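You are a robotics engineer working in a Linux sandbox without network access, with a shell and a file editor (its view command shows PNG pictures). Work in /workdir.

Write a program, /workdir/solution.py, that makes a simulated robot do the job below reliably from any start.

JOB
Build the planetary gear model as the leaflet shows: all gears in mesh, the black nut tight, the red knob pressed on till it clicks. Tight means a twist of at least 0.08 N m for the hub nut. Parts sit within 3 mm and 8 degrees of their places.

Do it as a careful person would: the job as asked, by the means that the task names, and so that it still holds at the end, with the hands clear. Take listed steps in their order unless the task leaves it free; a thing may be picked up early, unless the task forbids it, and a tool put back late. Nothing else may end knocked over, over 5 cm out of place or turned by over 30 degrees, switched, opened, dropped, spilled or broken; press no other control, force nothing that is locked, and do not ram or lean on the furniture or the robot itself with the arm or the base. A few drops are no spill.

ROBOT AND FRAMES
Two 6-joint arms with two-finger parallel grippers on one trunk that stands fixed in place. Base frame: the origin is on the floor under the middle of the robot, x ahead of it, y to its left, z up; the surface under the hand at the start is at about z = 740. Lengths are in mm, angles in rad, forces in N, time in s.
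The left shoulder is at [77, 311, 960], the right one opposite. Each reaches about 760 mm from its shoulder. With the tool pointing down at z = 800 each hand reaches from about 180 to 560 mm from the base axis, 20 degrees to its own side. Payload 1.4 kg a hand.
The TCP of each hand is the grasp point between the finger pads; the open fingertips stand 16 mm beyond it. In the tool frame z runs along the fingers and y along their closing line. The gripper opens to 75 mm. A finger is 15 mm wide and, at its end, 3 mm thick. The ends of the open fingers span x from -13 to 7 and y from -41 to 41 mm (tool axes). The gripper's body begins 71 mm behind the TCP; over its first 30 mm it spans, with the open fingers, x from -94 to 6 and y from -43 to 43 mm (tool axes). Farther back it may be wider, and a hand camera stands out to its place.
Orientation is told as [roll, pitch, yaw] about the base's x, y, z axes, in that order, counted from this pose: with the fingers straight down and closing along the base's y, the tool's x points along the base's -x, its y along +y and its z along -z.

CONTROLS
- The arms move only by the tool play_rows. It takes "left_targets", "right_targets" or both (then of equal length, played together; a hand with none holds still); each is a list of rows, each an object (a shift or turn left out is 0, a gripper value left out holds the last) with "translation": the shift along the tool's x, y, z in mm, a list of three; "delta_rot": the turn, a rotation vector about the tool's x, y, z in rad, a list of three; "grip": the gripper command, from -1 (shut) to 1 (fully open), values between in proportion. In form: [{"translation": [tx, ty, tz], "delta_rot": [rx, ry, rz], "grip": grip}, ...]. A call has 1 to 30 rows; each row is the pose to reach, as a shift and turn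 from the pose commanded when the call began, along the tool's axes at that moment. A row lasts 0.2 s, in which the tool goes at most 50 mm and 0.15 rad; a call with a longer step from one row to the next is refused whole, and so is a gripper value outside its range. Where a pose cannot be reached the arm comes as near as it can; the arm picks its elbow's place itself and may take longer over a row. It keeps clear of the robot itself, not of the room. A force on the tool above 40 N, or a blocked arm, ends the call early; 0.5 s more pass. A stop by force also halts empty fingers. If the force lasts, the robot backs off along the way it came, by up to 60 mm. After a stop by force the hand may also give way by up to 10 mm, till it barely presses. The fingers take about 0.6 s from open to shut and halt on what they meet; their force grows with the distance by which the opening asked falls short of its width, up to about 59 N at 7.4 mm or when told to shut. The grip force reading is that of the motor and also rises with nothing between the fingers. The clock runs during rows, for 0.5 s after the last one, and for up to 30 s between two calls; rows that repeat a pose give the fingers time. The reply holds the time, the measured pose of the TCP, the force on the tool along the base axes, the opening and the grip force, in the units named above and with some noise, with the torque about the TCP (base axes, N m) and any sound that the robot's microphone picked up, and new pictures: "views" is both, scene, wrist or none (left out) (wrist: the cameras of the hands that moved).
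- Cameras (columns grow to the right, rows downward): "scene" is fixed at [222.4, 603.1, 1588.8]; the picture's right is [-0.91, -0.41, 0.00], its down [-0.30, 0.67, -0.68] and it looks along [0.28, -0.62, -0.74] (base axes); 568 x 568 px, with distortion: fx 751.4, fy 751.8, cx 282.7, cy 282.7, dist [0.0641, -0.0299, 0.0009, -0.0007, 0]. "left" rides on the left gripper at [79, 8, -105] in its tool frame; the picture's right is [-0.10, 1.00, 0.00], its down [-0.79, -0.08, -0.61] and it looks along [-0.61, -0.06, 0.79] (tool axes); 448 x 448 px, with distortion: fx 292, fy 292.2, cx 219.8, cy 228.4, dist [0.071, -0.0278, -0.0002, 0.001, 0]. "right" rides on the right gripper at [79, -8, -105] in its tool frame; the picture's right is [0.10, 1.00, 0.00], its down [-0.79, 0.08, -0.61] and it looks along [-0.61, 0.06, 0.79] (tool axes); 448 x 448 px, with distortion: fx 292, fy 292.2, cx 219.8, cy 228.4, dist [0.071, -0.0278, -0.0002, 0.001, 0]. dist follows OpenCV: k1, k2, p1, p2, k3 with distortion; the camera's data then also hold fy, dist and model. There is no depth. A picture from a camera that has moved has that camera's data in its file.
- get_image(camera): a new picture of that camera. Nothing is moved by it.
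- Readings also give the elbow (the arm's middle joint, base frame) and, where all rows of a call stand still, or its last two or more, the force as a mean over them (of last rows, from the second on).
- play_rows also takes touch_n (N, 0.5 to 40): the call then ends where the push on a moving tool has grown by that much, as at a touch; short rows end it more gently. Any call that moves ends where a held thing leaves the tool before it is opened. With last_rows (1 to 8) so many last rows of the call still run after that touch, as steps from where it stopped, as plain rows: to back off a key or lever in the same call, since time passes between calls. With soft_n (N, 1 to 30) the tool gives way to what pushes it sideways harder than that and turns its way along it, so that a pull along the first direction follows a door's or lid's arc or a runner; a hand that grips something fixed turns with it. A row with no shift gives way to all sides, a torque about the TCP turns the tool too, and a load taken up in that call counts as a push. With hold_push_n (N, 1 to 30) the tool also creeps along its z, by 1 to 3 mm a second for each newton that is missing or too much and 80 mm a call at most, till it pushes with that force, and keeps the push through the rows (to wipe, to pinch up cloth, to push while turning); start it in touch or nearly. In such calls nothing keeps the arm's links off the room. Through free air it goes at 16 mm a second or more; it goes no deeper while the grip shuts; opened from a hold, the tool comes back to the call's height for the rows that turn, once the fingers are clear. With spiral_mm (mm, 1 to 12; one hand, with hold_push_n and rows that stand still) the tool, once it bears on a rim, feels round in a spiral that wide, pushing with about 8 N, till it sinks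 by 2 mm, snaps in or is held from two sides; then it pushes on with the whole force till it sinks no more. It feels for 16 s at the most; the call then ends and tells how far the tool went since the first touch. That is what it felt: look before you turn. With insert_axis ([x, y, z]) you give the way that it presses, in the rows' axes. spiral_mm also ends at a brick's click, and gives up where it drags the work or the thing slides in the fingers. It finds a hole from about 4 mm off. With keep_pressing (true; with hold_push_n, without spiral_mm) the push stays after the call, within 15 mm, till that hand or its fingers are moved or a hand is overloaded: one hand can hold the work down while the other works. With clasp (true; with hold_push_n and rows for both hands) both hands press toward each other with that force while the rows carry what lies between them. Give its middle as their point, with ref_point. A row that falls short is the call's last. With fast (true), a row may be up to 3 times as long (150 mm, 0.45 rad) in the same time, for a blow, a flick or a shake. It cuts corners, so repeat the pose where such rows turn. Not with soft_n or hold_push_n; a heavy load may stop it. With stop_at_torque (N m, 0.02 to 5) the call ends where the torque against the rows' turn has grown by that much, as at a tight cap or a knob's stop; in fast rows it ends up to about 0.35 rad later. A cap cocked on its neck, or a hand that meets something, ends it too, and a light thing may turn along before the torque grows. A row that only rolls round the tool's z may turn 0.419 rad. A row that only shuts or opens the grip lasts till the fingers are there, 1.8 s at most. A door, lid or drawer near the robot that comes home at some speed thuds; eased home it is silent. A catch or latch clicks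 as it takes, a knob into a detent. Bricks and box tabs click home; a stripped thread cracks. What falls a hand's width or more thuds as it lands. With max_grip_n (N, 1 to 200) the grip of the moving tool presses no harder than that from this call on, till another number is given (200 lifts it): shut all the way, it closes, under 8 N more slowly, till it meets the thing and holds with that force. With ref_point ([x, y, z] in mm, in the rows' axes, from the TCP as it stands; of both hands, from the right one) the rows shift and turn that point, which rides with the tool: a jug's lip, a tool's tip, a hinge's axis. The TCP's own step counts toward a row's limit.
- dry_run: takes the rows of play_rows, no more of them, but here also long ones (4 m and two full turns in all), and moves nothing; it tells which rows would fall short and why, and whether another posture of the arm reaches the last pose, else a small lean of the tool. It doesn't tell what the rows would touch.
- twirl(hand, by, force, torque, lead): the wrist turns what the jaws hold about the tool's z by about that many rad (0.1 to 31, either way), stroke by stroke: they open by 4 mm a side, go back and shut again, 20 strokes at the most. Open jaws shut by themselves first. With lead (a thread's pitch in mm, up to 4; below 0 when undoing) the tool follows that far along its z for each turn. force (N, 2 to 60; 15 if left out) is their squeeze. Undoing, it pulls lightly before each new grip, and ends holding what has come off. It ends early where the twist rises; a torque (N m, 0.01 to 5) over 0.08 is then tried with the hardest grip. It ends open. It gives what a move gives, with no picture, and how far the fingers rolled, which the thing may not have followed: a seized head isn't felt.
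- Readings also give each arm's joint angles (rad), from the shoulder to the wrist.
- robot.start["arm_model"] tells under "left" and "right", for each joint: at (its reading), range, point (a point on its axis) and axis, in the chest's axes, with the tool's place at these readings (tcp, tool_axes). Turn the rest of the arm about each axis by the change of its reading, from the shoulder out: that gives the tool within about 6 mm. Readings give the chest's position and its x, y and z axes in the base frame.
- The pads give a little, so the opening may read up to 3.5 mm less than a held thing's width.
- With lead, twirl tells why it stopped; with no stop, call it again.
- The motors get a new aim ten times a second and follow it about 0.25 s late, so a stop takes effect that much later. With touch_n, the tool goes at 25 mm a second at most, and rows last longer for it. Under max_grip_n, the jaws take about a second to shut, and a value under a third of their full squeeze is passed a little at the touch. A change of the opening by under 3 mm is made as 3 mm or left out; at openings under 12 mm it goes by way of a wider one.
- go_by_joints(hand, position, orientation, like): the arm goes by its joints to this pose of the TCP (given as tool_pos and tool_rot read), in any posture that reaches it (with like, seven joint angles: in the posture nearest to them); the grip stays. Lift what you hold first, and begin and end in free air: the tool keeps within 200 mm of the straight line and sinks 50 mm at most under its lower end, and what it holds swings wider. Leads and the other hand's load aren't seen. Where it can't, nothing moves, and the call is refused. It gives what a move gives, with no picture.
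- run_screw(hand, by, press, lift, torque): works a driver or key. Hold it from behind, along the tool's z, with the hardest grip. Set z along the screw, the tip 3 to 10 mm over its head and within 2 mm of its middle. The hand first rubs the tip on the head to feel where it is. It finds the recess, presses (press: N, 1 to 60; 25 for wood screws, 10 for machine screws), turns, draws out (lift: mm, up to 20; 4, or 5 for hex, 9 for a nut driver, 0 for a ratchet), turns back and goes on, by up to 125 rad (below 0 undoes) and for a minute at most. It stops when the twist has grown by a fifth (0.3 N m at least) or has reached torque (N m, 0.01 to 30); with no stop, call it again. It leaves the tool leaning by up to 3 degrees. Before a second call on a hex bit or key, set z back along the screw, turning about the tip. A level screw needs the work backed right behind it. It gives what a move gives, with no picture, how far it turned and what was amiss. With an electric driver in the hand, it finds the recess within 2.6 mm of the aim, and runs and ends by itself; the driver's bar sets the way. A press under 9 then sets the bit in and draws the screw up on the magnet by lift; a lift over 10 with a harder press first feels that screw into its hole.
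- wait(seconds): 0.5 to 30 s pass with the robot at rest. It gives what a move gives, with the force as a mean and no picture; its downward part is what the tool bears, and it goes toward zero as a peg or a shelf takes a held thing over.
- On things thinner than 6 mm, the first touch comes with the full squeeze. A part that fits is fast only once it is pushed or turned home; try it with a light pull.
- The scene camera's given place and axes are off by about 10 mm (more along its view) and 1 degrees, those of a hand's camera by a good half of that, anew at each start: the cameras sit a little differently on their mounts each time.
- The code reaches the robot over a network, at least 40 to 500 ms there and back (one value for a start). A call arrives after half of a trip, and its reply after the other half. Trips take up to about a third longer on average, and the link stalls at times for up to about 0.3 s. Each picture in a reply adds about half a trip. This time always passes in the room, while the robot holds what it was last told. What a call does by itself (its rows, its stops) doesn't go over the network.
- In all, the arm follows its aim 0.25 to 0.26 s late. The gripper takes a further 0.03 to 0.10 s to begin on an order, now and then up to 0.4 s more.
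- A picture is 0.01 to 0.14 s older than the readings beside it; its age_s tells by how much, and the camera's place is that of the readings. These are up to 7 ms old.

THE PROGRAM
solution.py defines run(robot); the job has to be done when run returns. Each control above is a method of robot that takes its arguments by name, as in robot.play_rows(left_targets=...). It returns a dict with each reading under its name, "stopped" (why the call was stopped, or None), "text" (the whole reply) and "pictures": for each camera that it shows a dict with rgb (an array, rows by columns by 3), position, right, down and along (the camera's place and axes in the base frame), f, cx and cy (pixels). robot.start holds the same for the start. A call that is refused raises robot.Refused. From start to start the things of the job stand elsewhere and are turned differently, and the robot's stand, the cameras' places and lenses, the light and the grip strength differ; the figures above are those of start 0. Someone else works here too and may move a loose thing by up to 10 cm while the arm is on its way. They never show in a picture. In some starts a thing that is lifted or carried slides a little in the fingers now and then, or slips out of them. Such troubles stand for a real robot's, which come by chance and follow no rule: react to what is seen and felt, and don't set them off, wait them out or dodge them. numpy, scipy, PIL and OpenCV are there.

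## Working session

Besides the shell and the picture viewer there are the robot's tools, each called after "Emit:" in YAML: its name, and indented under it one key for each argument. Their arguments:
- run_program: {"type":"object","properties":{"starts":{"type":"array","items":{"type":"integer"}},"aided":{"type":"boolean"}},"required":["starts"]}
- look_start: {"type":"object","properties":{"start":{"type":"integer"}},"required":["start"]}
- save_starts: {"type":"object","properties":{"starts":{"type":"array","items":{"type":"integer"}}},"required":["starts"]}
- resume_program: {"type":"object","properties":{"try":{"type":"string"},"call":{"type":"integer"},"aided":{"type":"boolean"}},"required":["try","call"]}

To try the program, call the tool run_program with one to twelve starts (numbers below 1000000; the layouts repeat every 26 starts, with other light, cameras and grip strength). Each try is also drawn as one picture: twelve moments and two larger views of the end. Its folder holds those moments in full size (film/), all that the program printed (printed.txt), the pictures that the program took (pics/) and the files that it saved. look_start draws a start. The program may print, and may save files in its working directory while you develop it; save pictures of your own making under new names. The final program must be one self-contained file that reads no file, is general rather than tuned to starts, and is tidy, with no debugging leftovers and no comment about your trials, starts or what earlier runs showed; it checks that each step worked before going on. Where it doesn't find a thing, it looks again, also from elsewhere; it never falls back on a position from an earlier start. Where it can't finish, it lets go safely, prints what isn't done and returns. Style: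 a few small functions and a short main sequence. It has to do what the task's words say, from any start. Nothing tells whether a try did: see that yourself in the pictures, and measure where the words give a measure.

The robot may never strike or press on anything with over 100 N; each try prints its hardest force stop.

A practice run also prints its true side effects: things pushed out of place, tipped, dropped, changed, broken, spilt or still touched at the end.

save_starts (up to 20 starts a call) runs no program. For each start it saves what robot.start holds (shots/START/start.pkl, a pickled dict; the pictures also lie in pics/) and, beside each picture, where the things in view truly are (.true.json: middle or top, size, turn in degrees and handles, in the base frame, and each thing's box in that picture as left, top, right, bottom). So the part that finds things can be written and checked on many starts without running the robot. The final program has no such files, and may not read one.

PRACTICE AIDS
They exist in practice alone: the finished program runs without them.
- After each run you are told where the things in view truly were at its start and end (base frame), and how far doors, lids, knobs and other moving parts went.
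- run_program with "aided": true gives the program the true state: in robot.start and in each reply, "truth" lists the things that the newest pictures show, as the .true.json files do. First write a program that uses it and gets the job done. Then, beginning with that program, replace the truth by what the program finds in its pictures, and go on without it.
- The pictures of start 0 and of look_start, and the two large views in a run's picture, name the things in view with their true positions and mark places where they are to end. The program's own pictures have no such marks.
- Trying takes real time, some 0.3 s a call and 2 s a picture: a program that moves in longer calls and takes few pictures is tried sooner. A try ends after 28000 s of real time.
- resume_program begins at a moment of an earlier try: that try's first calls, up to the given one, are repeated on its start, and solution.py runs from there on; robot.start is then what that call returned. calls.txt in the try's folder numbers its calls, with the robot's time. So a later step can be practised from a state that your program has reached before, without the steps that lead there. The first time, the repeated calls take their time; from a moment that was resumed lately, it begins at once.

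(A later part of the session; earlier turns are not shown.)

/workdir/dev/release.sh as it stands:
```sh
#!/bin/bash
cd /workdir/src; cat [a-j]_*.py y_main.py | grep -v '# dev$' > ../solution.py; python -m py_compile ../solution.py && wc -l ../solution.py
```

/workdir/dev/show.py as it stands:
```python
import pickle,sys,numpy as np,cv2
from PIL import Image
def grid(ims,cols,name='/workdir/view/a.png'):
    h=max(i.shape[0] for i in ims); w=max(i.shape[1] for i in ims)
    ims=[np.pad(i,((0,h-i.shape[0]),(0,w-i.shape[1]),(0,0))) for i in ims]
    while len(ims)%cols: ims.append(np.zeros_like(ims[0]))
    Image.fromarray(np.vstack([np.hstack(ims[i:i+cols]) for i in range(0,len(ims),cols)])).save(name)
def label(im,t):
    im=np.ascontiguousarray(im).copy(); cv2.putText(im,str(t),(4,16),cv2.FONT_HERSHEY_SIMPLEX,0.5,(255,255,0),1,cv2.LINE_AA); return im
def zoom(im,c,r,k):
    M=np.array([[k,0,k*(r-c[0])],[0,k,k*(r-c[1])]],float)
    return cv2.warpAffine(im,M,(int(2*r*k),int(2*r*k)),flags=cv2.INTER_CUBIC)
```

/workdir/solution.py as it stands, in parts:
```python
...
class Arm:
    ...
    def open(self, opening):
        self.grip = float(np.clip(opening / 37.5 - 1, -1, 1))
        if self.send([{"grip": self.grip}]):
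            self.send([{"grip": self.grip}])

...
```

```bash
cd /workdir; for s in 135 150; do echo == $s; grep -B8 -A12 MISHAP runs/045_start$s/log.txt | grep -v land | cut -c1-190; done; grep -c drag runs/045*/log.txt; grep -h "robot:" runs/045*/log.txt | cut -c12-140 | sort | uniq -c | sort -rn | head
```

```text
== 135
 404 c213     sink [0.8 0.3 0.5] [-0.1 -0.   0.1]
 405 c214     shut 20.7 21
 413 c219    hold 69 [ 0.5 -0.  -0.2 -0.1  0.3  0.1] 0.48
 417 c220     put [ 0.1 -0.9  0.4 -0.  -0.   0. ]
 422 c223  checkpoint bearing
 422 c223  plan bearing right final cost 0.95 tilt 0.00 rolls [-0.0, 0.0]
 434 c229    notice bearing ['0.07']
 434 c229  MISHAP Mishap("the bearing isn't where it was") 
 439 c232  checkpoint bearing
 442 c235    notice bearing []
 447 c240  spot bearing [('0.78', array([240., -94.])), ('0.41', array([469.,  45.])), ('0.41', array([456.,  47.]))]
 450 c243    notice bearing ['0.52']
 450 c243    noticed 74 bearing [241.9 -92.7 740.4] [ 2.   1.  -3.1] TRUE-me [-1.9 -1.3  2.6] foot [740.0, 747.0] tilt 0 yaw -116.0
 450 c243  plan bearing right final cost 1.01 tilt 0.00 rolls [0.4, 0.0]
 454 c246    notice bearing ['0.51', '0.51']
 454 c246    noticed 75 bearing [240.3 -93.1 742.5] [-1.5 -0.4  2.1] TRUE-me [-0.3 -0.9  0.5] foot [740.0, 747.0] tilt 0 yaw -116.0
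 454 c246  plan bearing right final cost -0.01 tilt 0.00 rolls [0.4, 0.0]
 457 c249    notice bearing ['0.44', '0.44']
 457 c249    noticed 76 bearing [239.9 -94.7 745.5] [-0.5 -1.7  3. ] TRUE-me [ 0.1  0.7 -2.5] foot [740.0, 747.0] tilt 0 yaw -116.0
== 150
 274 c144     press 1 [ 0.2 -0.2  0.2  0.   0.7 -1. ] TRUE-me [ 3.  -0.   0.1] foot [755.0, 762.0] tilt 0 yaw 113.0
 279 c148    base 52 [ 0.4 -0.7 -0.7 -0.  -0.  -0.1] 0.51
 279 c148    settle 52 bearing [ 0.  -0.1  0.5 -0.   0.6  0.5] 0.57 col 0.99 TRUE-me [2.8 0.6 0.5] foot [755.0, 762.0] tilt 0 yaw 113.0
 279 c148  checkpoint bearing
 279 c148  plan bearing left [290. -40. 740.] cost 1.65 tilt 0.00 rolls [0.4, -0.1]
 289 c153  rack [450.4 108.2 741.4] [-1.1  0.4 90.8] 0.19
 289 c153    bearing [442.4 161.7 747.4] 1.0 0.61 TRUE-me [17.7  0.3  4.1] foot [752.0, 759.0] tilt 0 yaw -90.0
 289 c153    bearing [442.1 107.5 747.4] 1.0 0.55 TRUE-me [17.9  2.5  4.1] foot [752.0, 759.0] tilt 0 yaw -90.0
 289 c153  MISHAP Mishap("the bearing isn't where it was") 
 294 c156  checkpoint bearing
 298 c159  rack [452.3 110.2 738.5] [-0.3  0.6 89.8] 0.56
 298 c159    bearing [453.  162.3 749.6] 1.0 0.67 TRUE-me [ 6.9 -0.3  1.9] foot [752.0, 759.0] tilt 0 yaw -90.0
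 298 c159    bearing [452.8 109.7 750.1] 1.0 0.61 TRUE-me [7.2 0.3 1.4] foot [752.0, 759.0] tilt 0 yaw -90.0
 298 c159    noticed 54 bearing [452.8 109.7 753.6] [-7.8 -1.8 -2.4] TRUE-me [7.2 0.3 1.4] foot [752.0, 759.0] tilt 0 yaw -90.0
 298 c159  plan bearing left [290. -40. 740.] cost 1.52 tilt 0.02 rolls [0.0, -0.4]
 303 c163  rack [446.  108.6 740.8] [ 0.3  0.8 89.6] 0.58
 303 c163    bearing [446.4 108.1 752.7] 1.0 0.63 TRUE-me [13.5  1.9 -1.2] foot [752.0, 759.0] tilt 0 yaw -90.0
 303 c163    bearing [447.  160.3 752.4] 1.0 0.52 TRUE-me [13.   1.6 -0.9] foot [752.0, 759.0] tilt 0 yaw -90.0
 303 c163    noticed 55 bearing [447.  160.4 755.9] [-7.1 -3.   4. ] TRUE-me [13.   1.6 -0.9] foot [752.0, 759.0] tilt 0 yaw -90.0
 303 c163  plan bearing left [290. -40. 740.] cost 0.46 tilt 0.02 rolls [0.0, -0.4]
 306 c166  rack [449.  109.4 739.9] [ 0.4  0.3 89.9] 0.55
runs/045_start132/log.txt:0
runs/045_start133/log.txt:0
runs/045_start134/log.txt:0
runs/045_start135/log.txt:0
runs/045_start136/log.txt:0
runs/045_start137/log.txt:0
runs/045_start138/log.txt:4
runs/045_start139/log.txt:0
runs/045_start141/log.txt:0
runs/045_start142/log.txt:0
runs/045_start143/log.txt:0
runs/045_start150/log.txt:4
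     12    robot: ['heard: snap']
      2    robot: ["left hand out of reach, approached as far as the arm can: row 1 (row 1: the arm can't take that pose from this postur
      1    robot: ["right hand out of reach, approached as far as the arm can: row 1 (row 1: the arm can't take that pose from this postu
```

View /workdir/runs/045_start134/film.png

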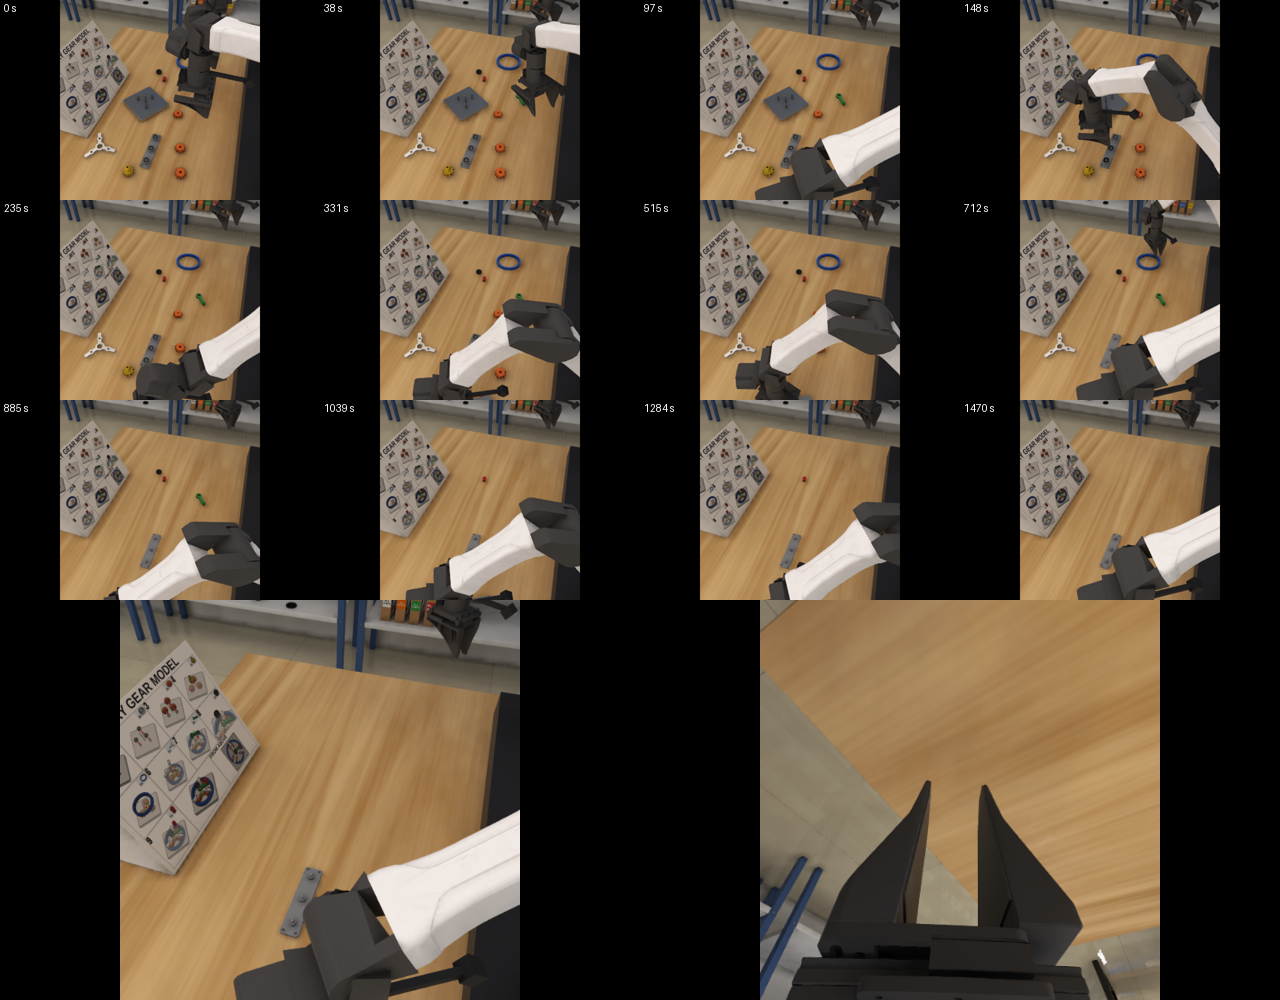

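```bash
cd /workdir; dev/release.sh; grep -n -i -E "# dev|pickle|truth|truly|[^.a-z_]log\(|open\('|open\(\"|checkpoint|Spy|trial|start [0-9]" solution.py; python - <<'E'
import ast,builtins,re
src=open('/workdir/solution.py').read(); t=ast.parse(src)
names=[n.id for n in ast.walk(t) if isinstance(n,ast.Name) and isinstance(n.ctx,ast.Load)]
attrs=[n.attr for n in ast.walk(t) if isinstance(n,ast.Attribute) and isinstance(n.ctx,ast.Load)]
defs=[n.name for n in ast.walk(t) if isinstance(n,(ast.FunctionDef,ast.ClassDef))]
stores={n.id for n in ast.walk(t) if isinstance(n,ast.Name) and isinstance(n.ctx,ast.Store)}
args={a.arg for n in ast.walk(t) if isinstance(n,ast.arguments) for a in n.args+([n.vararg] if n.vararg else [])}
imps={(a.asname or a.name) for n in ast.walk(t) if isinstance(n,(ast.Import,ast.ImportFrom)) for a in n.names}
exc={n.name for n in ast.walk(t) if isinstance(n,ast.ExceptHandler)}
print('unused defs',[d for d in defs if d not in names and d not in attrs and d!='__init__'])
print('unused stores',[s for s in stores|imps if s not in names])
print('undefined',{n for n in names if n not in stores|args|imps|exc|set(defs)|set(dir(builtins))})
print('attrs stored, never read',{n.attr for n in ast.walk(t) if isinstance(n,ast.Attribute) and isinstance(n.ctx,ast.Store)}-set(attrs))
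print('longest line',max(map(len,src.split('\n'))),'longest functions',sorted([(n.end_lineno-n.lineno+1,n.name) for n in ast.walk(t) if isinstance(n,ast.FunctionDef)])[-5:])
E
tail -40 solution.py; cp solution.py dev/solution_046.py; md5sum solution.py
```

```text
1737 ../solution.py
294:# Colours as log(red / green), log(blue / green) and log brightness, each less that of the table's wood.
584:    """Moves one hand by its joints, and knows where it truly is from the readings and what its camera taught it."""
unused defs ['run']
unused stores ['CORNER', '_', 'SHAPE']
undefined set()
attrs stored, never read set()
longest line 142 longest functions [(22, 'check'), (23, 'calibrate'), (23, 'take'), (25, 'tighten'), (28, 'survey')]
        arm.open(grip.width + PLAY)
        arm.follow(raised(ahead_of(arm, stroke(arm, nut.frame, grip.frame)[::-1]), 5))
    arm.rise(40)
    return tight and nut.seat[2, 3] < NUT_HOME + 2.5


# ---------------------------------------------------------------- the job

def persist(bench, action):
    """Repeats an action till it tells of success, putting things straight after each mishap."""
    trouble = "no attempt worked"
    for _ in range(12):
        try:
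            if action():
                return
        except Exception as mishap:
            trouble = mishap
            print(f"Setback: {mishap}")
            for _ in range(3):
                with suppress(Exception):
                    recover(bench)
                    break
    raise Mishap(trouble)


def run(robot):
    bench = Bench(robot)
    jobs = [(f"the {step.kind.name} put on", Fitting(bench, step).attempt) for step in STEPS]
    jobs.insert(-1, ("the nut tightened", partial(tighten, bench, [])))
    jobs.insert(0, ("the parts found", bench.survey))
    try:
        while jobs:
            persist(bench, jobs[0][1])
            jobs.pop(0)
        print("The model is built.")
    except Mishap as trouble:
        print(f"Stopped: {trouble}. Not done:", ", ".join(name for name, _ in jobs))
    for arm in bench.arms:
        with suppress(Exception):
            bench.park(arm)
c74f6f4d7079a7032a087a197e8f382a  solution.py
```

Emit:
run_program:
  starts: [160,161,162,163,164,165,166,167,168,169,170,171]
  aided: false

```text
start 160: the program ran to its end; ended at 1487 s after 754 calls; force stops 0; side effects: none; picture: runs/046_start160/film.png
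truly, at the start (base frame, mm): gear base middle [562.0, -8.0, 772.0], turned 146.0 degrees; ball bearing middle [460.0, 262.0, 755.0], turned -90.0 degrees; planet gear middle [357.0, 170.0, 748.0], turned -108.0 degrees; ball bearing middle [460.0, 210.0, 755.0], turned -90.0 degrees; planet gear middle [331.0, 267.0, 748.0], turned -103.0 degrees; ball bearing middle [460.0, 158.0, 755.0], turned -90.0 degrees; planet gear middle [407.0, 11.0, 748.0], turned -66.0 degrees; sun gear middle [507.0, 316.0, 758.0], turned -112.0 degrees; ring gear middle [448.0, -363.0, 747.0], turned -157.0 degrees; three-armed keeper middle [638.0, 257.0, 744.0], turned 90.0 degrees; crank arm middle [331.0, -108.0, 750.0], turned 126.0 degrees; hub nut middle [573.0, -232.0, 747.0], turned -178.0 degrees; crank knob middle [531.0, -187.0, 749.0], turned 102.0 degrees
truly, at the end (base frame, mm): gear base middle [386.0, 410.0, 772.0], turned -148.0 degrees; planet gear middle [403.0, 442.0, 763.0], turned -43.0 degrees; planet gear middle [405.0, 380.0, 763.0], turned -130.0 degrees; planet gear middle [350.0, 409.0, 763.0], turned -12.0 degrees; sun gear middle [386.0, 410.0, 772.0], turned -102.0 degrees; ring gear middle [386.0, 410.0, 761.0], turned -13.0 degrees; three-armed keeper middle [373.0, 410.0, 775.0], turned 92.0 degrees; crank arm middle [363.0, 402.0, 790.0], turned -161.0 degrees; hub nut middle [386.0, 410.0, 799.0], turned 19.0 degrees; crank knob middle [336.0, 392.0, 802.0], turned -58.0 degrees
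Setback: the bearing has tipped in the fingers
The twist on the nut has risen by 0.30 N m.
The model is built.

start 161: the program ran to its end; ended at 1763 s after 800 calls; force stops 0; side effects: none; picture: runs/046_start161/film.png
truly, at the start (base frame, mm): gear base middle [388.0, -272.0, 772.0], turned 85.0 degrees; ball bearing middle [460.0, 162.0, 755.0], turned -90.0 degrees; planet gear middle [366.0, 120.0, 748.0], turned -129.0 degrees; ball bearing middle [460.0, 110.0, 755.0], turned -90.0 degrees; planet gear middle [411.0, 230.0, 748.0], turned -111.0 degrees; ball bearing middle [460.0, 58.0, 755.0], turned -90.0 degrees; planet gear middle [390.0, -134.0, 748.0], turned -164.0 degrees; sun gear middle [284.0, 87.0, 758.0], turned 94.0 degrees; ring gear middle [708.0, -388.0, 747.0], turned 29.0 degrees; three-armed keeper middle [612.0, 133.0, 744.0], turned 105.0 degrees; crank arm middle [535.0, -126.0, 750.0], turned 179.0 degrees; hub nut middle [440.0, -386.0, 747.0], turned -98.0 degrees; crank knob middle [555.0, -172.0, 749.0], turned -110.0 degrees
truly, at the end (base frame, mm): gear base middle [388.0, -272.0, 772.0], turned 85.0 degrees; planet gear middle [403.0, -305.0, 763.0], turned -145.0 degrees; planet gear middle [409.0, -242.0, 763.0], turned -175.0 degrees; planet gear middle [352.0, -269.0, 763.0], turned -174.0 degrees; sun gear middle [388.0, -272.0, 772.0], turned 44.0 degrees; ring gear middle [388.0, -272.0, 761.0], turned 19.0 degrees; three-armed keeper middle [375.0, -271.0, 775.0], turned 84.0 degrees; crank arm middle [365.0, -265.0, 791.0], turned 164.0 degrees; hub nut middle [388.0, -272.0, 799.0], turned -44.0 degrees; crank knob middle [338.0, -257.0, 804.0], turned -62.0 degrees
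Setback: the bearing has tipped in the fingers
The twist on the nut has risen by 0.31 N m.
The model is built.

start 162: the program ran to its end; ended at 1534 s after 773 calls; force stops 0; side effects: none; picture: runs/046_start162/film.png
truly, at the start (base frame, mm): gear base middle [635.0, 28.0, 772.0], turned 0.0 degrees; ball bearing middle [515.0, 248.0, 752.0], turned -90.0 degrees; planet gear middle [683.0, 175.0, 748.0], turned -73.0 degrees; ball bearing middle [510.0, 210.0, 755.0], turned -90.0 degrees; planet gear middle [566.0, 270.0, 748.0], turned -92.0 degrees; ball bearing middle [510.0, 158.0, 755.0], turned -90.0 degrees; planet gear middle [410.0, -3.0, 748.0], turned 54.0 degrees; sun gear middle [384.0, 95.0, 758.0], turned -4.0 degrees; ring gear middle [627.0, -191.0, 747.0], turned -165.0 degrees; three-armed keeper middle [691.0, 280.0, 744.0], turned 91.0 degrees; crank arm middle [461.0, -198.0, 750.0], turned -149.0 degrees; hub nut middle [473.0, 3.0, 747.0], turned -32.0 degrees; crank knob middle [585.0, -334.0, 749.0], turned -163.0 degrees
truly, at the end (base frame, mm): gear base middle [389.0, 435.0, 772.0], turned 3.0 degrees; planet gear middle [358.0, 415.0, 763.0], turned -75.0 degrees; planet gear middle [387.0, 472.0, 763.0], turned -136.0 degrees; planet gear middle [421.0, 419.0, 763.0], turned 105.0 degrees; sun gear middle [389.0, 436.0, 772.0], turned 51.0 degrees; ring gear middle [389.0, 435.0, 761.0], turned -13.0 degrees; three-armed keeper middle [378.0, 428.0, 775.0], turned 123.0 degrees; crank arm middle [404.0, 454.0, 790.0], turned 51.0 degrees; hub nut middle [389.0, 435.0, 799.0], turned -59.0 degrees; crank knob middle [422.0, 477.0, 802.0], turned -54.0 degrees
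The twist on the nut has risen by 0.47 N m.
The model is built.

start 163: the program ran to its end; ended at 1884 s after 804 calls; force stops 0; side effects: none; picture: runs/046_start163/film.png
truly, at the start (base frame, mm): gear base middle [629.0, 42.0, 772.0], turned -79.0 degrees; ball bearing middle [460.0, 312.0, 755.0], turned -90.0 degrees; planet gear middle [605.0, 414.0, 748.0], turned -142.0 degrees; ball bearing middle [460.0, 260.0, 755.0], turned -90.0 degrees; planet gear middle [341.0, 80.0, 748.0], turned 36.0 degrees; ball bearing middle [460.0, 208.0, 755.0], turned -90.0 degrees; planet gear middle [574.0, 178.0, 748.0], turned -83.0 degrees; sun gear middle [447.0, 100.0, 758.0], turned -31.0 degrees; ring gear middle [639.0, -178.0, 747.0], turned -94.0 degrees; three-armed keeper middle [560.0, 292.0, 744.0], turned 61.0 degrees; crank arm middle [467.0, -209.0, 750.0], turned 153.0 degrees; hub nut middle [472.0, -96.0, 747.0], turned -174.0 degrees; crank knob middle [376.0, -89.0, 749.0], turned 131.0 degrees
truly, at the end (base frame, mm): gear base middle [368.0, 473.0, 772.0], turned 0.0 degrees; planet gear middle [368.0, 509.0, 763.0], turned -104.0 degrees; planet gear middle [399.0, 454.0, 763.0], turned 45.0 degrees; planet gear middle [336.0, 455.0, 763.0], turned -165.0 degrees; sun gear middle [368.0, 473.0, 772.0], turned 13.0 degrees; ring gear middle [368.0, 473.0, 761.0], turned 85.0 degrees; three-armed keeper middle [368.0, 486.0, 775.0], turned -1.0 degrees; crank arm middle [344.0, 468.0, 790.0], turned -168.0 degrees; hub nut middle [368.0, 473.0, 799.0], turned -41.0 degrees; crank knob middle [316.0, 461.0, 802.0], turned -62.0 degrees
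Setback: the bearing has tipped in the fingers
The twist on the nut has risen by 0.64 N m.
The model is built.

start 164: the program ran to its end; ended at 1622 s after 837 calls; force stops 0; side effects: none; picture: runs/046_start164/film.png
truly, at the start (base frame, mm): gear base middle [529.0, -158.0, 772.0], turned -18.0 degrees; ball bearing middle [460.0, 112.0, 755.0], turned -90.0 degrees; planet gear middle [386.0, 59.0, 748.0], turned 172.0 degrees; ball bearing middle [460.0, 60.0, 755.0], turned -90.0 degrees; planet gear middle [502.0, 239.0, 748.0], turned 125.0 degrees; ball bearing middle [460.0, 8.0, 755.0], turned -90.0 degrees; planet gear middle [685.0, -23.0, 748.0], turned 74.0 degrees; sun gear middle [365.0, -68.0, 758.0], turned 110.0 degrees; ring gear middle [587.0, -361.0, 747.0], turned -1.0 degrees; three-armed keeper middle [560.0, 109.0, 744.0], turned 75.0 degrees; crank arm middle [377.0, -229.0, 750.0], turned -40.0 degrees; hub nut middle [451.0, -290.0, 747.0], turned -155.0 degrees; crank knob middle [417.0, -438.0, 749.0], turned 122.0 degrees
truly, at the end (base frame, mm): gear base middle [322.0, 200.0, 772.0], turned 26.0 degrees; planet gear middle [306.0, 233.0, 763.0], turned -78.0 degrees; planet gear middle [301.0, 170.0, 763.0], turned 11.0 degrees; planet gear middle [358.0, 198.0, 763.0], turned 132.0 degrees; sun gear middle [321.0, 200.0, 772.0], turned 101.0 degrees; ring gear middle [321.0, 200.0, 761.0], turned 111.0 degrees; three-armed keeper middle [314.0, 189.0, 775.0], turned 146.0 degrees; crank arm middle [344.0, 191.0, 790.0], turned -20.0 degrees; hub nut middle [322.0, 200.0, 799.0], turned -72.0 degrees; crank knob middle [371.0, 181.0, 802.0], turned -95.0 degrees
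The twist on the nut has risen by 0.56 N m.
The model is built.

start 165: the program ran to its end; ended at 1583 s after 771 calls; force stops 0; side effects: none; picture: runs/046_start165/film.png
truly, at the start (base frame, mm): gear base middle [607.0, -52.0, 772.0], turned -13.0 degrees; ball bearing middle [460.0, 162.0, 755.0], turned -90.0 degrees; planet gear middle [353.0, 239.0, 748.0], turned -137.0 degrees; ball bearing middle [460.0, 110.0, 755.0], turned -90.0 degrees; planet gear middle [424.0, -11.0, 748.0], turned -24.0 degrees; ball bearing middle [460.0, 58.0, 755.0], turned -90.0 degrees; planet gear middle [453.0, -225.0, 748.0], turned 61.0 degrees; sun gear middle [292.0, 20.0, 758.0], turned 48.0 degrees; ring gear middle [578.0, -320.0, 747.0], turned -71.0 degrees; three-armed keeper middle [660.0, 161.0, 744.0], turned 84.0 degrees; crank arm middle [616.0, -194.0, 750.0], turned 1.0 degrees; hub nut middle [422.0, -127.0, 747.0], turned 164.0 degrees; crank knob middle [421.0, -347.0, 749.0], turned 88.0 degrees
truly, at the end (base frame, mm): gear base middle [348.0, -495.0, 772.0], turned -92.0 degrees; planet gear middle [329.0, -526.0, 763.0], turned 72.0 degrees; planet gear middle [331.0, -463.0, 763.0], turned -108.0 degrees; planet gear middle [384.0, -496.0, 763.0], turned 11.0 degrees; sun gear middle [349.0, -495.0, 772.0], turned -45.0 degrees; ring gear middle [348.0, -495.0, 761.0], turned -137.0 degrees; three-armed keeper middle [342.0, -483.0, 775.0], turned 28.0 degrees; crank arm middle [365.0, -512.0, 790.0], turned -46.0 degrees; hub nut middle [348.0, -495.0, 799.0], turned 117.0 degrees; crank knob middle [385.0, -533.0, 802.0], turned -106.0 degrees
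The twist on the nut has risen by 0.72 N m.
The model is built.

start 166: the program ran to its end; ended at 1546 s after 788 calls; force stops 0; side effects: none; picture: runs/046_start166/film.png
truly, at the start (base frame, mm): gear base middle [386.0, -43.0, 772.0], turned 106.0 degrees; ball bearing middle [460.0, 212.0, 755.0], turned -90.0 degrees; planet gear middle [511.0, 231.0, 748.0], turned 78.0 degrees; ball bearing middle [460.0, 160.0, 755.0], turned -90.0 degrees; planet gear middle [538.0, -58.0, 748.0], turned -12.0 degrees; ball bearing middle [458.0, 122.0, 752.0], turned -88.0 degrees; planet gear middle [752.0, 192.0, 748.0], turned -100.0 degrees; sun gear middle [370.0, 165.0, 758.0], turned -7.0 degrees; ring gear middle [612.0, -309.0, 747.0], turned 3.0 degrees; three-armed keeper middle [611.0, 179.0, 744.0], turned 90.0 degrees; crank arm middle [508.0, -217.0, 750.0], turned -100.0 degrees; hub nut middle [575.0, -209.0, 747.0], turned 107.0 degrees; crank knob middle [399.0, -290.0, 749.0], turned -49.0 degrees
truly, at the end (base frame, mm): gear base middle [331.0, -22.0, 772.0], turned 30.0 degrees; planet gear middle [313.0, -53.0, 763.0], turned 13.0 degrees; planet gear middle [313.0, 9.0, 763.0], turned -78.0 degrees; planet gear middle [367.0, -22.0, 763.0], turned 164.0 degrees; sun gear middle [331.0, -22.0, 772.0], turned -12.0 degrees; ring gear middle [332.0, -22.0, 761.0], turned 124.0 degrees; three-armed keeper middle [325.0, -11.0, 775.0], turned 30.0 degrees; crank arm middle [315.0, -39.0, 791.0], turned -132.0 degrees; hub nut middle [331.0, -22.0, 799.0], turned 48.0 degrees; crank knob middle [295.0, -60.0, 803.0], turned 122.0 degrees
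The twist on the nut has risen by 0.42 N m.
The model is built.

start 167: the program ran to its end; ended at 1760 s after 788 calls; force stops 0; side effects: none; picture: runs/046_start167/film.png
truly, at the start (base frame, mm): gear base middle [591.0, -135.0, 772.0], turned 130.0 degrees; ball bearing middle [460.0, 112.0, 755.0], turned -90.0 degrees; planet gear middle [352.0, 59.0, 748.0], turned -162.0 degrees; ball bearing middle [460.0, 60.0, 755.0], turned -90.0 degrees; planet gear middle [340.0, -51.0, 748.0], turned 67.0 degrees; ball bearing middle [460.0, 8.0, 755.0], turned -90.0 degrees; planet gear middle [519.0, 190.0, 748.0], turned -179.0 degrees; sun gear middle [730.0, 121.0, 758.0], turned 72.0 degrees; ring gear middle [581.0, -375.0, 747.0], turned -71.0 degrees; three-armed keeper middle [602.0, 80.0, 744.0], turned 90.0 degrees; crank arm middle [374.0, -392.0, 750.0], turned 118.0 degrees; hub nut middle [378.0, -154.0, 747.0], turned -117.0 degrees; crank knob middle [436.0, -360.0, 749.0], turned -171.0 degrees
truly, at the end (base frame, mm): gear base middle [332.0, 218.0, 772.0], turned 145.0 degrees; planet gear middle [312.0, 188.0, 763.0], turned 160.0 degrees; planet gear middle [317.0, 251.0, 763.0], turned 39.0 degrees; planet gear middle [368.0, 215.0, 763.0], turned -139.0 degrees; sun gear middle [332.0, 218.0, 772.0], turned 12.0 degrees; ring gear middle [333.0, 218.0, 761.0], turned 40.0 degrees; three-armed keeper middle [327.0, 230.0, 775.0], turned 25.0 degrees; crank arm middle [316.0, 235.0, 790.0], turned 134.0 degrees; hub nut middle [332.0, 218.0, 799.0], turned -32.0 degrees; crank knob middle [296.0, 256.0, 802.0], turned 88.0 degrees
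The twist on the nut has risen by 0.71 N m.
The model is built.

start 168: the program ran to its end; ended at 1722 s after 755 calls; force stops 0; side effects: none; picture: runs/046_start168/film.png
truly, at the start (base frame, mm): gear base middle [587.0, 63.0, 772.0], turned 6.0 degrees; ball bearing middle [460.0, 312.0, 755.0], turned -90.0 degrees; planet gear middle [597.0, 216.0, 748.0], turned -171.0 degrees; ball bearing middle [460.0, 260.0, 755.0], turned -90.0 degrees; planet gear middle [323.0, 230.0, 748.0], turned -169.0 degrees; ball bearing middle [460.0, 208.0, 755.0], turned -93.0 degrees; planet gear middle [528.0, 204.0, 748.0], turned -19.0 degrees; sun gear middle [381.0, 81.0, 758.0], turned 138.0 degrees; ring gear middle [549.0, -124.0, 747.0], turned -98.0 degrees; three-armed keeper middle [549.0, 372.0, 744.0], turned 102.0 degrees; crank arm middle [525.0, -288.0, 750.0], turned 63.0 degrees; hub nut middle [410.0, -174.0, 747.0], turned -3.0 degrees; crank knob middle [442.0, -10.0, 749.0], turned -137.0 degrees
truly, at the end (base frame, mm): gear base middle [370.0, 457.0, 772.0], turned 57.0 degrees; planet gear middle [402.0, 473.0, 763.0], turned -111.0 degrees; planet gear middle [339.0, 476.0, 763.0], turned -48.0 degrees; planet gear middle [368.0, 420.0, 763.0], turned -77.0 degrees; sun gear middle [370.0, 457.0, 772.0], turned 162.0 degrees; ring gear middle [371.0, 456.0, 761.0], turned 2.0 degrees; three-armed keeper middle [359.0, 464.0, 775.0], turned 57.0 degrees; crank arm middle [352.0, 441.0, 790.0], turned -139.0 degrees; hub nut middle [370.0, 457.0, 799.0], turned 99.0 degrees; crank knob middle [330.0, 422.0, 802.0], turned 102.0 degrees
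The twist on the nut has risen by 0.56 N m.
The model is built.

start 169: the program ran to its end; ended at 1856 s after 837 calls; force stops 0; side effects: none; picture: runs/046_start169/film.png
truly, at the start (base frame, mm): gear base middle [527.0, -44.0, 772.0], turned -77.0 degrees; ball bearing middle [461.0, 198.0, 752.0], turned -91.0 degrees; planet gear middle [321.0, -42.0, 748.0], turned 35.0 degrees; ball bearing middle [460.0, 160.0, 755.0], turned -90.0 degrees; planet gear middle [650.0, 125.0, 748.0], turned -104.0 degrees; ball bearing middle [460.0, 108.0, 755.0], turned -90.0 degrees; planet gear middle [451.0, 290.0, 748.0], turned -165.0 degrees; sun gear middle [658.0, 310.0, 758.0], turned -56.0 degrees; ring gear middle [432.0, -333.0, 747.0], turned -161.0 degrees; three-armed keeper middle [544.0, 190.0, 744.0], turned 87.0 degrees; crank arm middle [674.0, -38.0, 750.0], turned 117.0 degrees; hub nut middle [492.0, -205.0, 747.0], turned 99.0 degrees; crank knob middle [385.0, -83.0, 749.0], turned -11.0 degrees
truly, at the end (base frame, mm): gear base middle [333.0, -499.0, 772.0], turned -94.0 degrees; planet gear middle [369.0, -502.0, 763.0], turned -48.0 degrees; planet gear middle [317.0, -466.0, 763.0], turned 160.0 degrees; planet gear middle [313.0, -529.0, 763.0], turned 11.0 degrees; sun gear middle [333.0, -499.0, 772.0], turned -167.0 degrees; ring gear middle [333.0, -499.0, 761.0], turned -159.0 degrees; three-armed keeper middle [346.0, -500.0, 775.0], turned -94.0 degrees; crank arm middle [317.0, -482.0, 790.0], turned 133.0 degrees; hub nut middle [333.0, -499.0, 799.0], turned 65.0 degrees; crank knob middle [297.0, -461.0, 802.0], turned 58.0 degrees
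The twist on the nut has risen by 0.68 N m.
The model is built.

start 170: the program ran to its end; ended at 1673 s after 829 calls; force stops 0; side effects: none; picture: runs/046_start170/film.png
truly, at the start (base frame, mm): gear base middle [602.0, -103.0, 772.0], turned 35.0 degrees; ball bearing middle [460.0, 212.0, 755.0], turned -90.0 degrees; planet gear middle [413.0, 288.0, 748.0], turned 172.0 degrees; ball bearing middle [460.0, 160.0, 755.0], turned -90.0 degrees; planet gear middle [402.0, -176.0, 748.0], turned -102.0 degrees; ball bearing middle [460.0, 108.0, 755.0], turned -90.0 degrees; planet gear middle [427.0, -46.0, 748.0], turned 115.0 degrees; sun gear middle [305.0, 62.0, 758.0], turned -19.0 degrees; ring gear middle [436.0, -373.0, 747.0], turned 31.0 degrees; three-armed keeper middle [624.0, 262.0, 744.0], turned 109.0 degrees; crank arm middle [645.0, -308.0, 750.0], turned -116.0 degrees; hub nut middle [374.0, 26.0, 747.0], turned -96.0 degrees; crank knob middle [427.0, -237.0, 749.0], turned 110.0 degrees
truly, at the end (base frame, mm): gear base middle [389.0, -399.0, 772.0], turned -4.0 degrees; planet gear middle [418.0, -419.0, 763.0], turned 40.0 degrees; planet gear middle [391.0, -363.0, 763.0], turned -80.0 degrees; planet gear middle [356.0, -415.0, 763.0], turned -49.0 degrees; sun gear middle [389.0, -399.0, 772.0], turned -77.0 degrees; ring gear middle [389.0, -399.0, 761.0], turned 71.0 degrees; three-armed keeper middle [390.0, -386.0, 775.0], turned -4.0 degrees; crank arm middle [366.0, -393.0, 790.0], turned 164.0 degrees; hub nut middle [389.0, -399.0, 799.0], turned -158.0 degrees; crank knob middle [338.0, -385.0, 802.0], turned -91.0 degrees
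The twist on the nut has risen by 0.61 N m.
The model is built.

start 171: the program ran to its end; ended at 1918 s after 896 calls; force stops 0; side effects: none; picture: runs/046_start171/film.png
truly, at the start (base frame, mm): gear base middle [330.0, 13.0, 772.0], turned -133.0 degrees; ball bearing middle [460.0, 312.0, 755.0], turned -90.0 degrees; planet gear middle [349.0, 341.0, 748.0], turned -35.0 degrees; ball bearing middle [460.0, 260.0, 755.0], turned -90.0 degrees; planet gear middle [768.0, 349.0, 748.0], turned 148.0 degrees; ball bearing middle [460.0, 208.0, 755.0], turned -90.0 degrees; planet gear middle [303.0, 184.0, 748.0], turned -161.0 degrees; sun gear middle [625.0, 376.0, 758.0], turned -161.0 degrees; ring gear middle [646.0, -175.0, 747.0], turned -1.0 degrees; three-armed keeper middle [581.0, 221.0, 744.0], turned 99.0 degrees; crank arm middle [381.0, -135.0, 750.0], turned -169.0 degrees; hub nut middle [551.0, -49.0, 747.0], turned 133.0 degrees; crank knob middle [525.0, -224.0, 749.0], turned -174.0 degrees
truly, at the end (base frame, mm): gear base middle [390.0, -380.0, 772.0], turned 180.0 degrees; planet gear middle [421.0, -361.0, 763.0], turned -172.0 degrees; planet gear middle [359.0, -362.0, 763.0], turned 9.0 degrees; planet gear middle [390.0, -416.0, 763.0], turned 39.0 degrees; sun gear middle [390.0, -380.0, 772.0], turned 110.0 degrees; ring gear middle [390.0, -380.0, 761.0], turned -26.0 degrees; three-armed keeper middle [402.0, -373.0, 775.0], turned -61.0 degrees; crank arm middle [366.0, -376.0, 790.0], turned 171.0 degrees; hub nut middle [390.0, -380.0, 799.0], turned 88.0 degrees; crank knob middle [338.0, -372.0, 802.0], turned -84.0 degrees
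Setback: the fingers missed the sun
The twist on the nut has risen by 0.24 N m.
The model is built.
```

```bash
cd /workdir; md5sum solution.py dev/solution_046.py; cat dev/pg.py; ls runs/046_start161; ls runs/046_start161/pics | tail -4; head -5 runs/046_start161/calls.txt; for s in 160 161 163 171; do echo == $s; cat runs/046_start$s/printed.txt; ls runs/046_start$s/pics/*.png | wc -l; done; grep -c -i -E "snap|click" runs/046*/calls.txt; grep -c -i thud runs/046*/calls.txt
```

```text
c74f6f4d7079a7032a087a197e8f382a  solution.py
c74f6f4d7079a7032a087a197e8f382a  dev/solution_046.py
import sys,glob
from show import *
run,cols=sys.argv[1],int(sys.argv[2]); ims=[]
fs=sorted(glob.glob(f'/workdir/runs/{run}/pics/*.png'),key=lambda f:int(f.split('/')[-1].split('_')[0]))
for a in sys.argv[3:]:
    p=[int(x) for x in a.split(':')]
    for i in (range(*p) if len(p)>1 else p): ims.append(label(np.array(Image.open(fs[i]).convert('RGB'))[:330,30:418],'%d %s'%(i,fs[i].split('/')[-1])))
grid(ims,cols); print(len(fs))
calls.txt
film
film.png
pics
printed.txt
solution.py
861_right.json
861_right.png
865_right.json
865_right.png
1 0.9 s play_rows
2 2.3 s wait
3 3.4 s go_by_joints
4 6.0 s play_rows
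5 7.3 s wait
== 160
Setback: the bearing has tipped in the fingers
The twist on the nut has risen by 0.30 N m.
The model is built.
194
== 161
Setback: the bearing has tipped in the fingers
The twist on the nut has risen by 0.31 N m.
The model is built.
192
== 163
Setback: the bearing has tipped in the fingers
The twist on the nut has risen by 0.64 N m.
The model is built.
207
== 171
Setback: the fingers missed the sun
The twist on the nut has risen by 0.24 N m.
The model is built.
223
runs/046_start160/calls.txt:0
runs/046_start161/calls.txt:0
runs/046_start162/calls.txt:0
runs/046_start163/calls.txt:0
runs/046_start164/calls.txt:0
runs/046_start165/calls.txt:0
runs/046_start166/calls.txt:0
runs/046_start167/calls.txt:0
runs/046_start168/calls.txt:0
runs/046_start169/calls.txt:0
runs/046_start170/calls.txt:0
runs/046_start171/calls.txt:0
runs/046_start160/calls.txt:0
runs/046_start161/calls.txt:0
runs/046_start162/calls.txt:0
runs/046_start163/calls.txt:0
runs/046_start164/calls.txt:0
runs/046_start165/calls.txt:0
runs/046_start166/calls.txt:0
runs/046_start167/calls.txt:0
runs/046_start168/calls.txt:0
runs/046_start169/calls.txt:0
runs/046_start170/calls.txt:0
runs/046_start171/calls.txt:0
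```

```bash
cd /workdir; cat > dev/ends.py <<'E'
import sys,glob,cv2,numpy as np
ims=[]
for d in sorted(glob.glob('/workdir/runs/%s_*'%sys.argv[1])):
    f=sorted(glob.glob(d+'/pics/*.png'))[-1]; im=cv2.imread(f)[0:340,54:394]
    cv2.putText(im,d[-3:],(4,18),0,0.6,(255,255,255),2); ims.append(im)
cv2.imwrite('/workdir/view/ends.png',np.vstack([np.hstack(ims[i:i+4]) for i in range(0,12,4)]))
E
python dev/ends.py 046
```

```text
(no output)
```

View /workdir/view/ends.png

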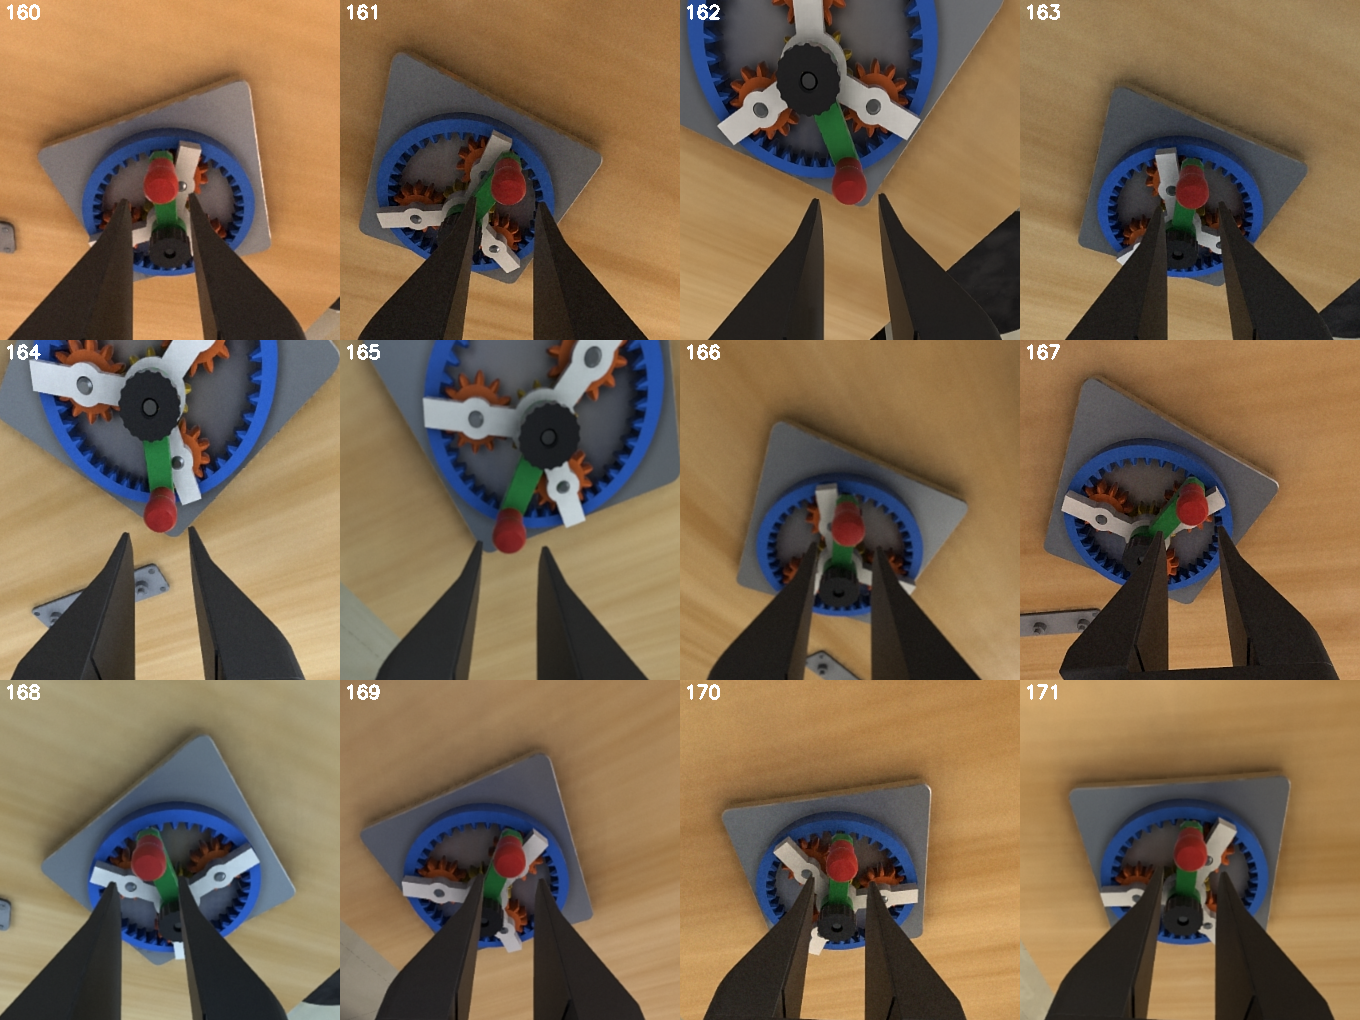

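```bash
cd /workdir; awk '{printf "%s:%s:%s ", $1, $2, substr($4,1,1)} NR%14==0 {print ""}' runs/046_start171/calls.txt | tail -14; echo; cat src/z_probe.py; cd dev; python pg.py 046_start160 6 56:86; cp ../view/a.png ../view/s160.png; python pg.py 046_start161 6 42:84; cp ../view/a.png ../view/s161.png
```

```text
701:1489.7:p 702:1491.9:p 703:1494.1:p 704:1496.3:p 705:1498.6:p 706:1499.8:p 707:1506.7:p 708:1508.9:p 709:1509.1:g 710:1513.1:p 711:1514.3:p 712:1516.5:p 713:1518.8:p 714:1521.0:p 
715:1523.2:p 716:1525.4:p 717:1527.6:p 718:1528.9:p 719:1535.7:p 720:1538.1:p 721:1538.4:g 722:1542.4:p 723:1544.1:p 724:1546.3:p 725:1548.5:p 726:1550.8:p 727:1553.0:p 728:1555.2:p 
729:1557.2:p 730:1558.4:p 731:1565.4:p 732:1567.6:p 733:1567.9:g 734:1571.9:p 735:1573.1:p 736:1575.4:p 737:1577.6:p 738:1579.8:p 739:1582.0:p 740:1584.2:p 741:1586.5:p 742:1587.6:p 
743:1594.5:p 744:1596.8:p 745:1597.1:g 746:1601.1:p 747:1602.3:p 748:1604.5:p 749:1606.8:p 750:1609.0:p 751:1611.3:p 752:1613.5:p 753:1615.5:p 754:1616.7:p 755:1623.5:p 756:1625.5:p 
757:1625.8:g 758:1630.0:p 759:1631.3:p 760:1633.6:p 761:1635.8:p 762:1638.1:p 763:1640.3:p 764:1642.5:p 765:1644.8:p 766:1646.0:p 767:1652.8:p 768:1655.0:p 769:1655.2:g 770:1659.2:p 
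771:1660.4:p 772:1662.7:p 773:1665.0:p 774:1667.2:p 775:1669.5:p 776:1671.7:p 777:1673.9:p 778:1674.9:p 779:1681.9:p 780:1684.1:p 781:1684.4:g 782:1688.3:p 783:1689.6:p 784:1691.0:p 
785:1692.6:p 786:1694.1:p 787:1695.5:p 788:1696.9:p 789:1698.3:p 790:1699.8:p 791:1701.3:p 792:1702.7:p 793:1704.2:p 794:1705.6:p 795:1707.0:p 796:1708.4:p 797:1709.8:p 798:1711.3:p 
799:1712.7:p 800:1714.2:p 801:1715.6:p 802:1716.8:p 803:1723.7:p 804:1725.9:p 805:1726.1:g 806:1730.2:p 807:1731.4:p 808:1732.9:p 809:1734.3:p 810:1735.7:p 811:1737.1:p 812:1738.5:p 
813:1739.7:p 814:1742.8:p 815:1743.1:g 816:1745.9:p 817:1747.1:p 818:1752.2:p 819:1752.5:g 820:1756.2:p 821:1760.7:p 822:1762.2:p 823:1762.5:g 824:1764.2:p 825:1765.9:p 826:1767.3:p 
827:1767.6:g 828:1771.2:p 829:1774.4:p 830:1775.6:p 831:1777.8:p 832:1780.0:p 833:1785.9:p 834:1787.7:p 835:1788.0:g 836:1791.8:p 837:1793.0:p 838:1794.2:p 839:1796.6:p 840:1797.8:p 
841:1799.6:p 842:1803.3:p 843:1803.7:g 844:1807.3:p 845:1810.5:p 846:1811.9:p 847:1812.2:g 848:1813.9:p 849:1815.5:p 850:1816.9:p 851:1817.2:g 852:1820.8:p 853:1824.0:p 854:1827.2:p 
855:1828.5:p 856:1830.7:p 857:1835.0:p 858:1835.3:g 859:1839.1:p 860:1840.4:p 861:1841.6:p 862:1844.0:p 863:1845.4:p 864:1847.5:p 865:1850.7:p 866:1851.0:g 867:1854.3:p 868:1857.0:p 
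869:1857.2:g 870:1858.6:p 871:1860.3:p 872:1860.6:g 873:1864.1:p 874:1867.3:p 875:1868.7:p 876:1870.9:p 877:1873.2:p 878:1875.8:p 879:1876.1:g 880:1878.2:p 881:1878.5:g 882:1882.4:p 
883:1882.7:g 884:1887.3:p 885:1887.7:g 886:1894.6:p 887:1894.9:g 888:1901.9:p 889:1902.2:g 890:1909.1:p 891:1909.5:g 892:1911.4:p 893:1912.7:p 894:1915.1:p 895:1915.4:g 896:1918.1:p 

def run(robot):
    b=Bench(Spy(robot)); rng=np.random.default_rng(0); out=[]
    for a in b.arms:
        b.go(a,flat(*a.foot[:2],0,-a.sign*.6)@flat(330,0,900)@DOWN)
        n=0
        while n<260:
            f=flat(*a.foot[:2],0,-a.sign*rng.uniform(-.5,1.35))@flat(rng.uniform(150,420),0,rng.uniform(750,930),rng.uniform(-1.9,1.9))@tipped(-rng.choice([0,0,0.25,.5,.8,-.3]))@DOWN
            j,room=joints_of(a.foot,f)
            if room<.02 or f[0,3]<150: continue
            n+=1; s=inv(a.aim)@f
            try: t=robot.dry_run(**{a.side+'_targets':[{'translation':list(s[:3,3]),'delta_rot':list(turn_of(s))}]})['text']
            except robot.Refused as e: t='REF '+str(e)
            out.append((a.side,f,j,t))
    pickle.dump(out,open('dry.pkl','wb')); print(out[0][3])
194
192
```

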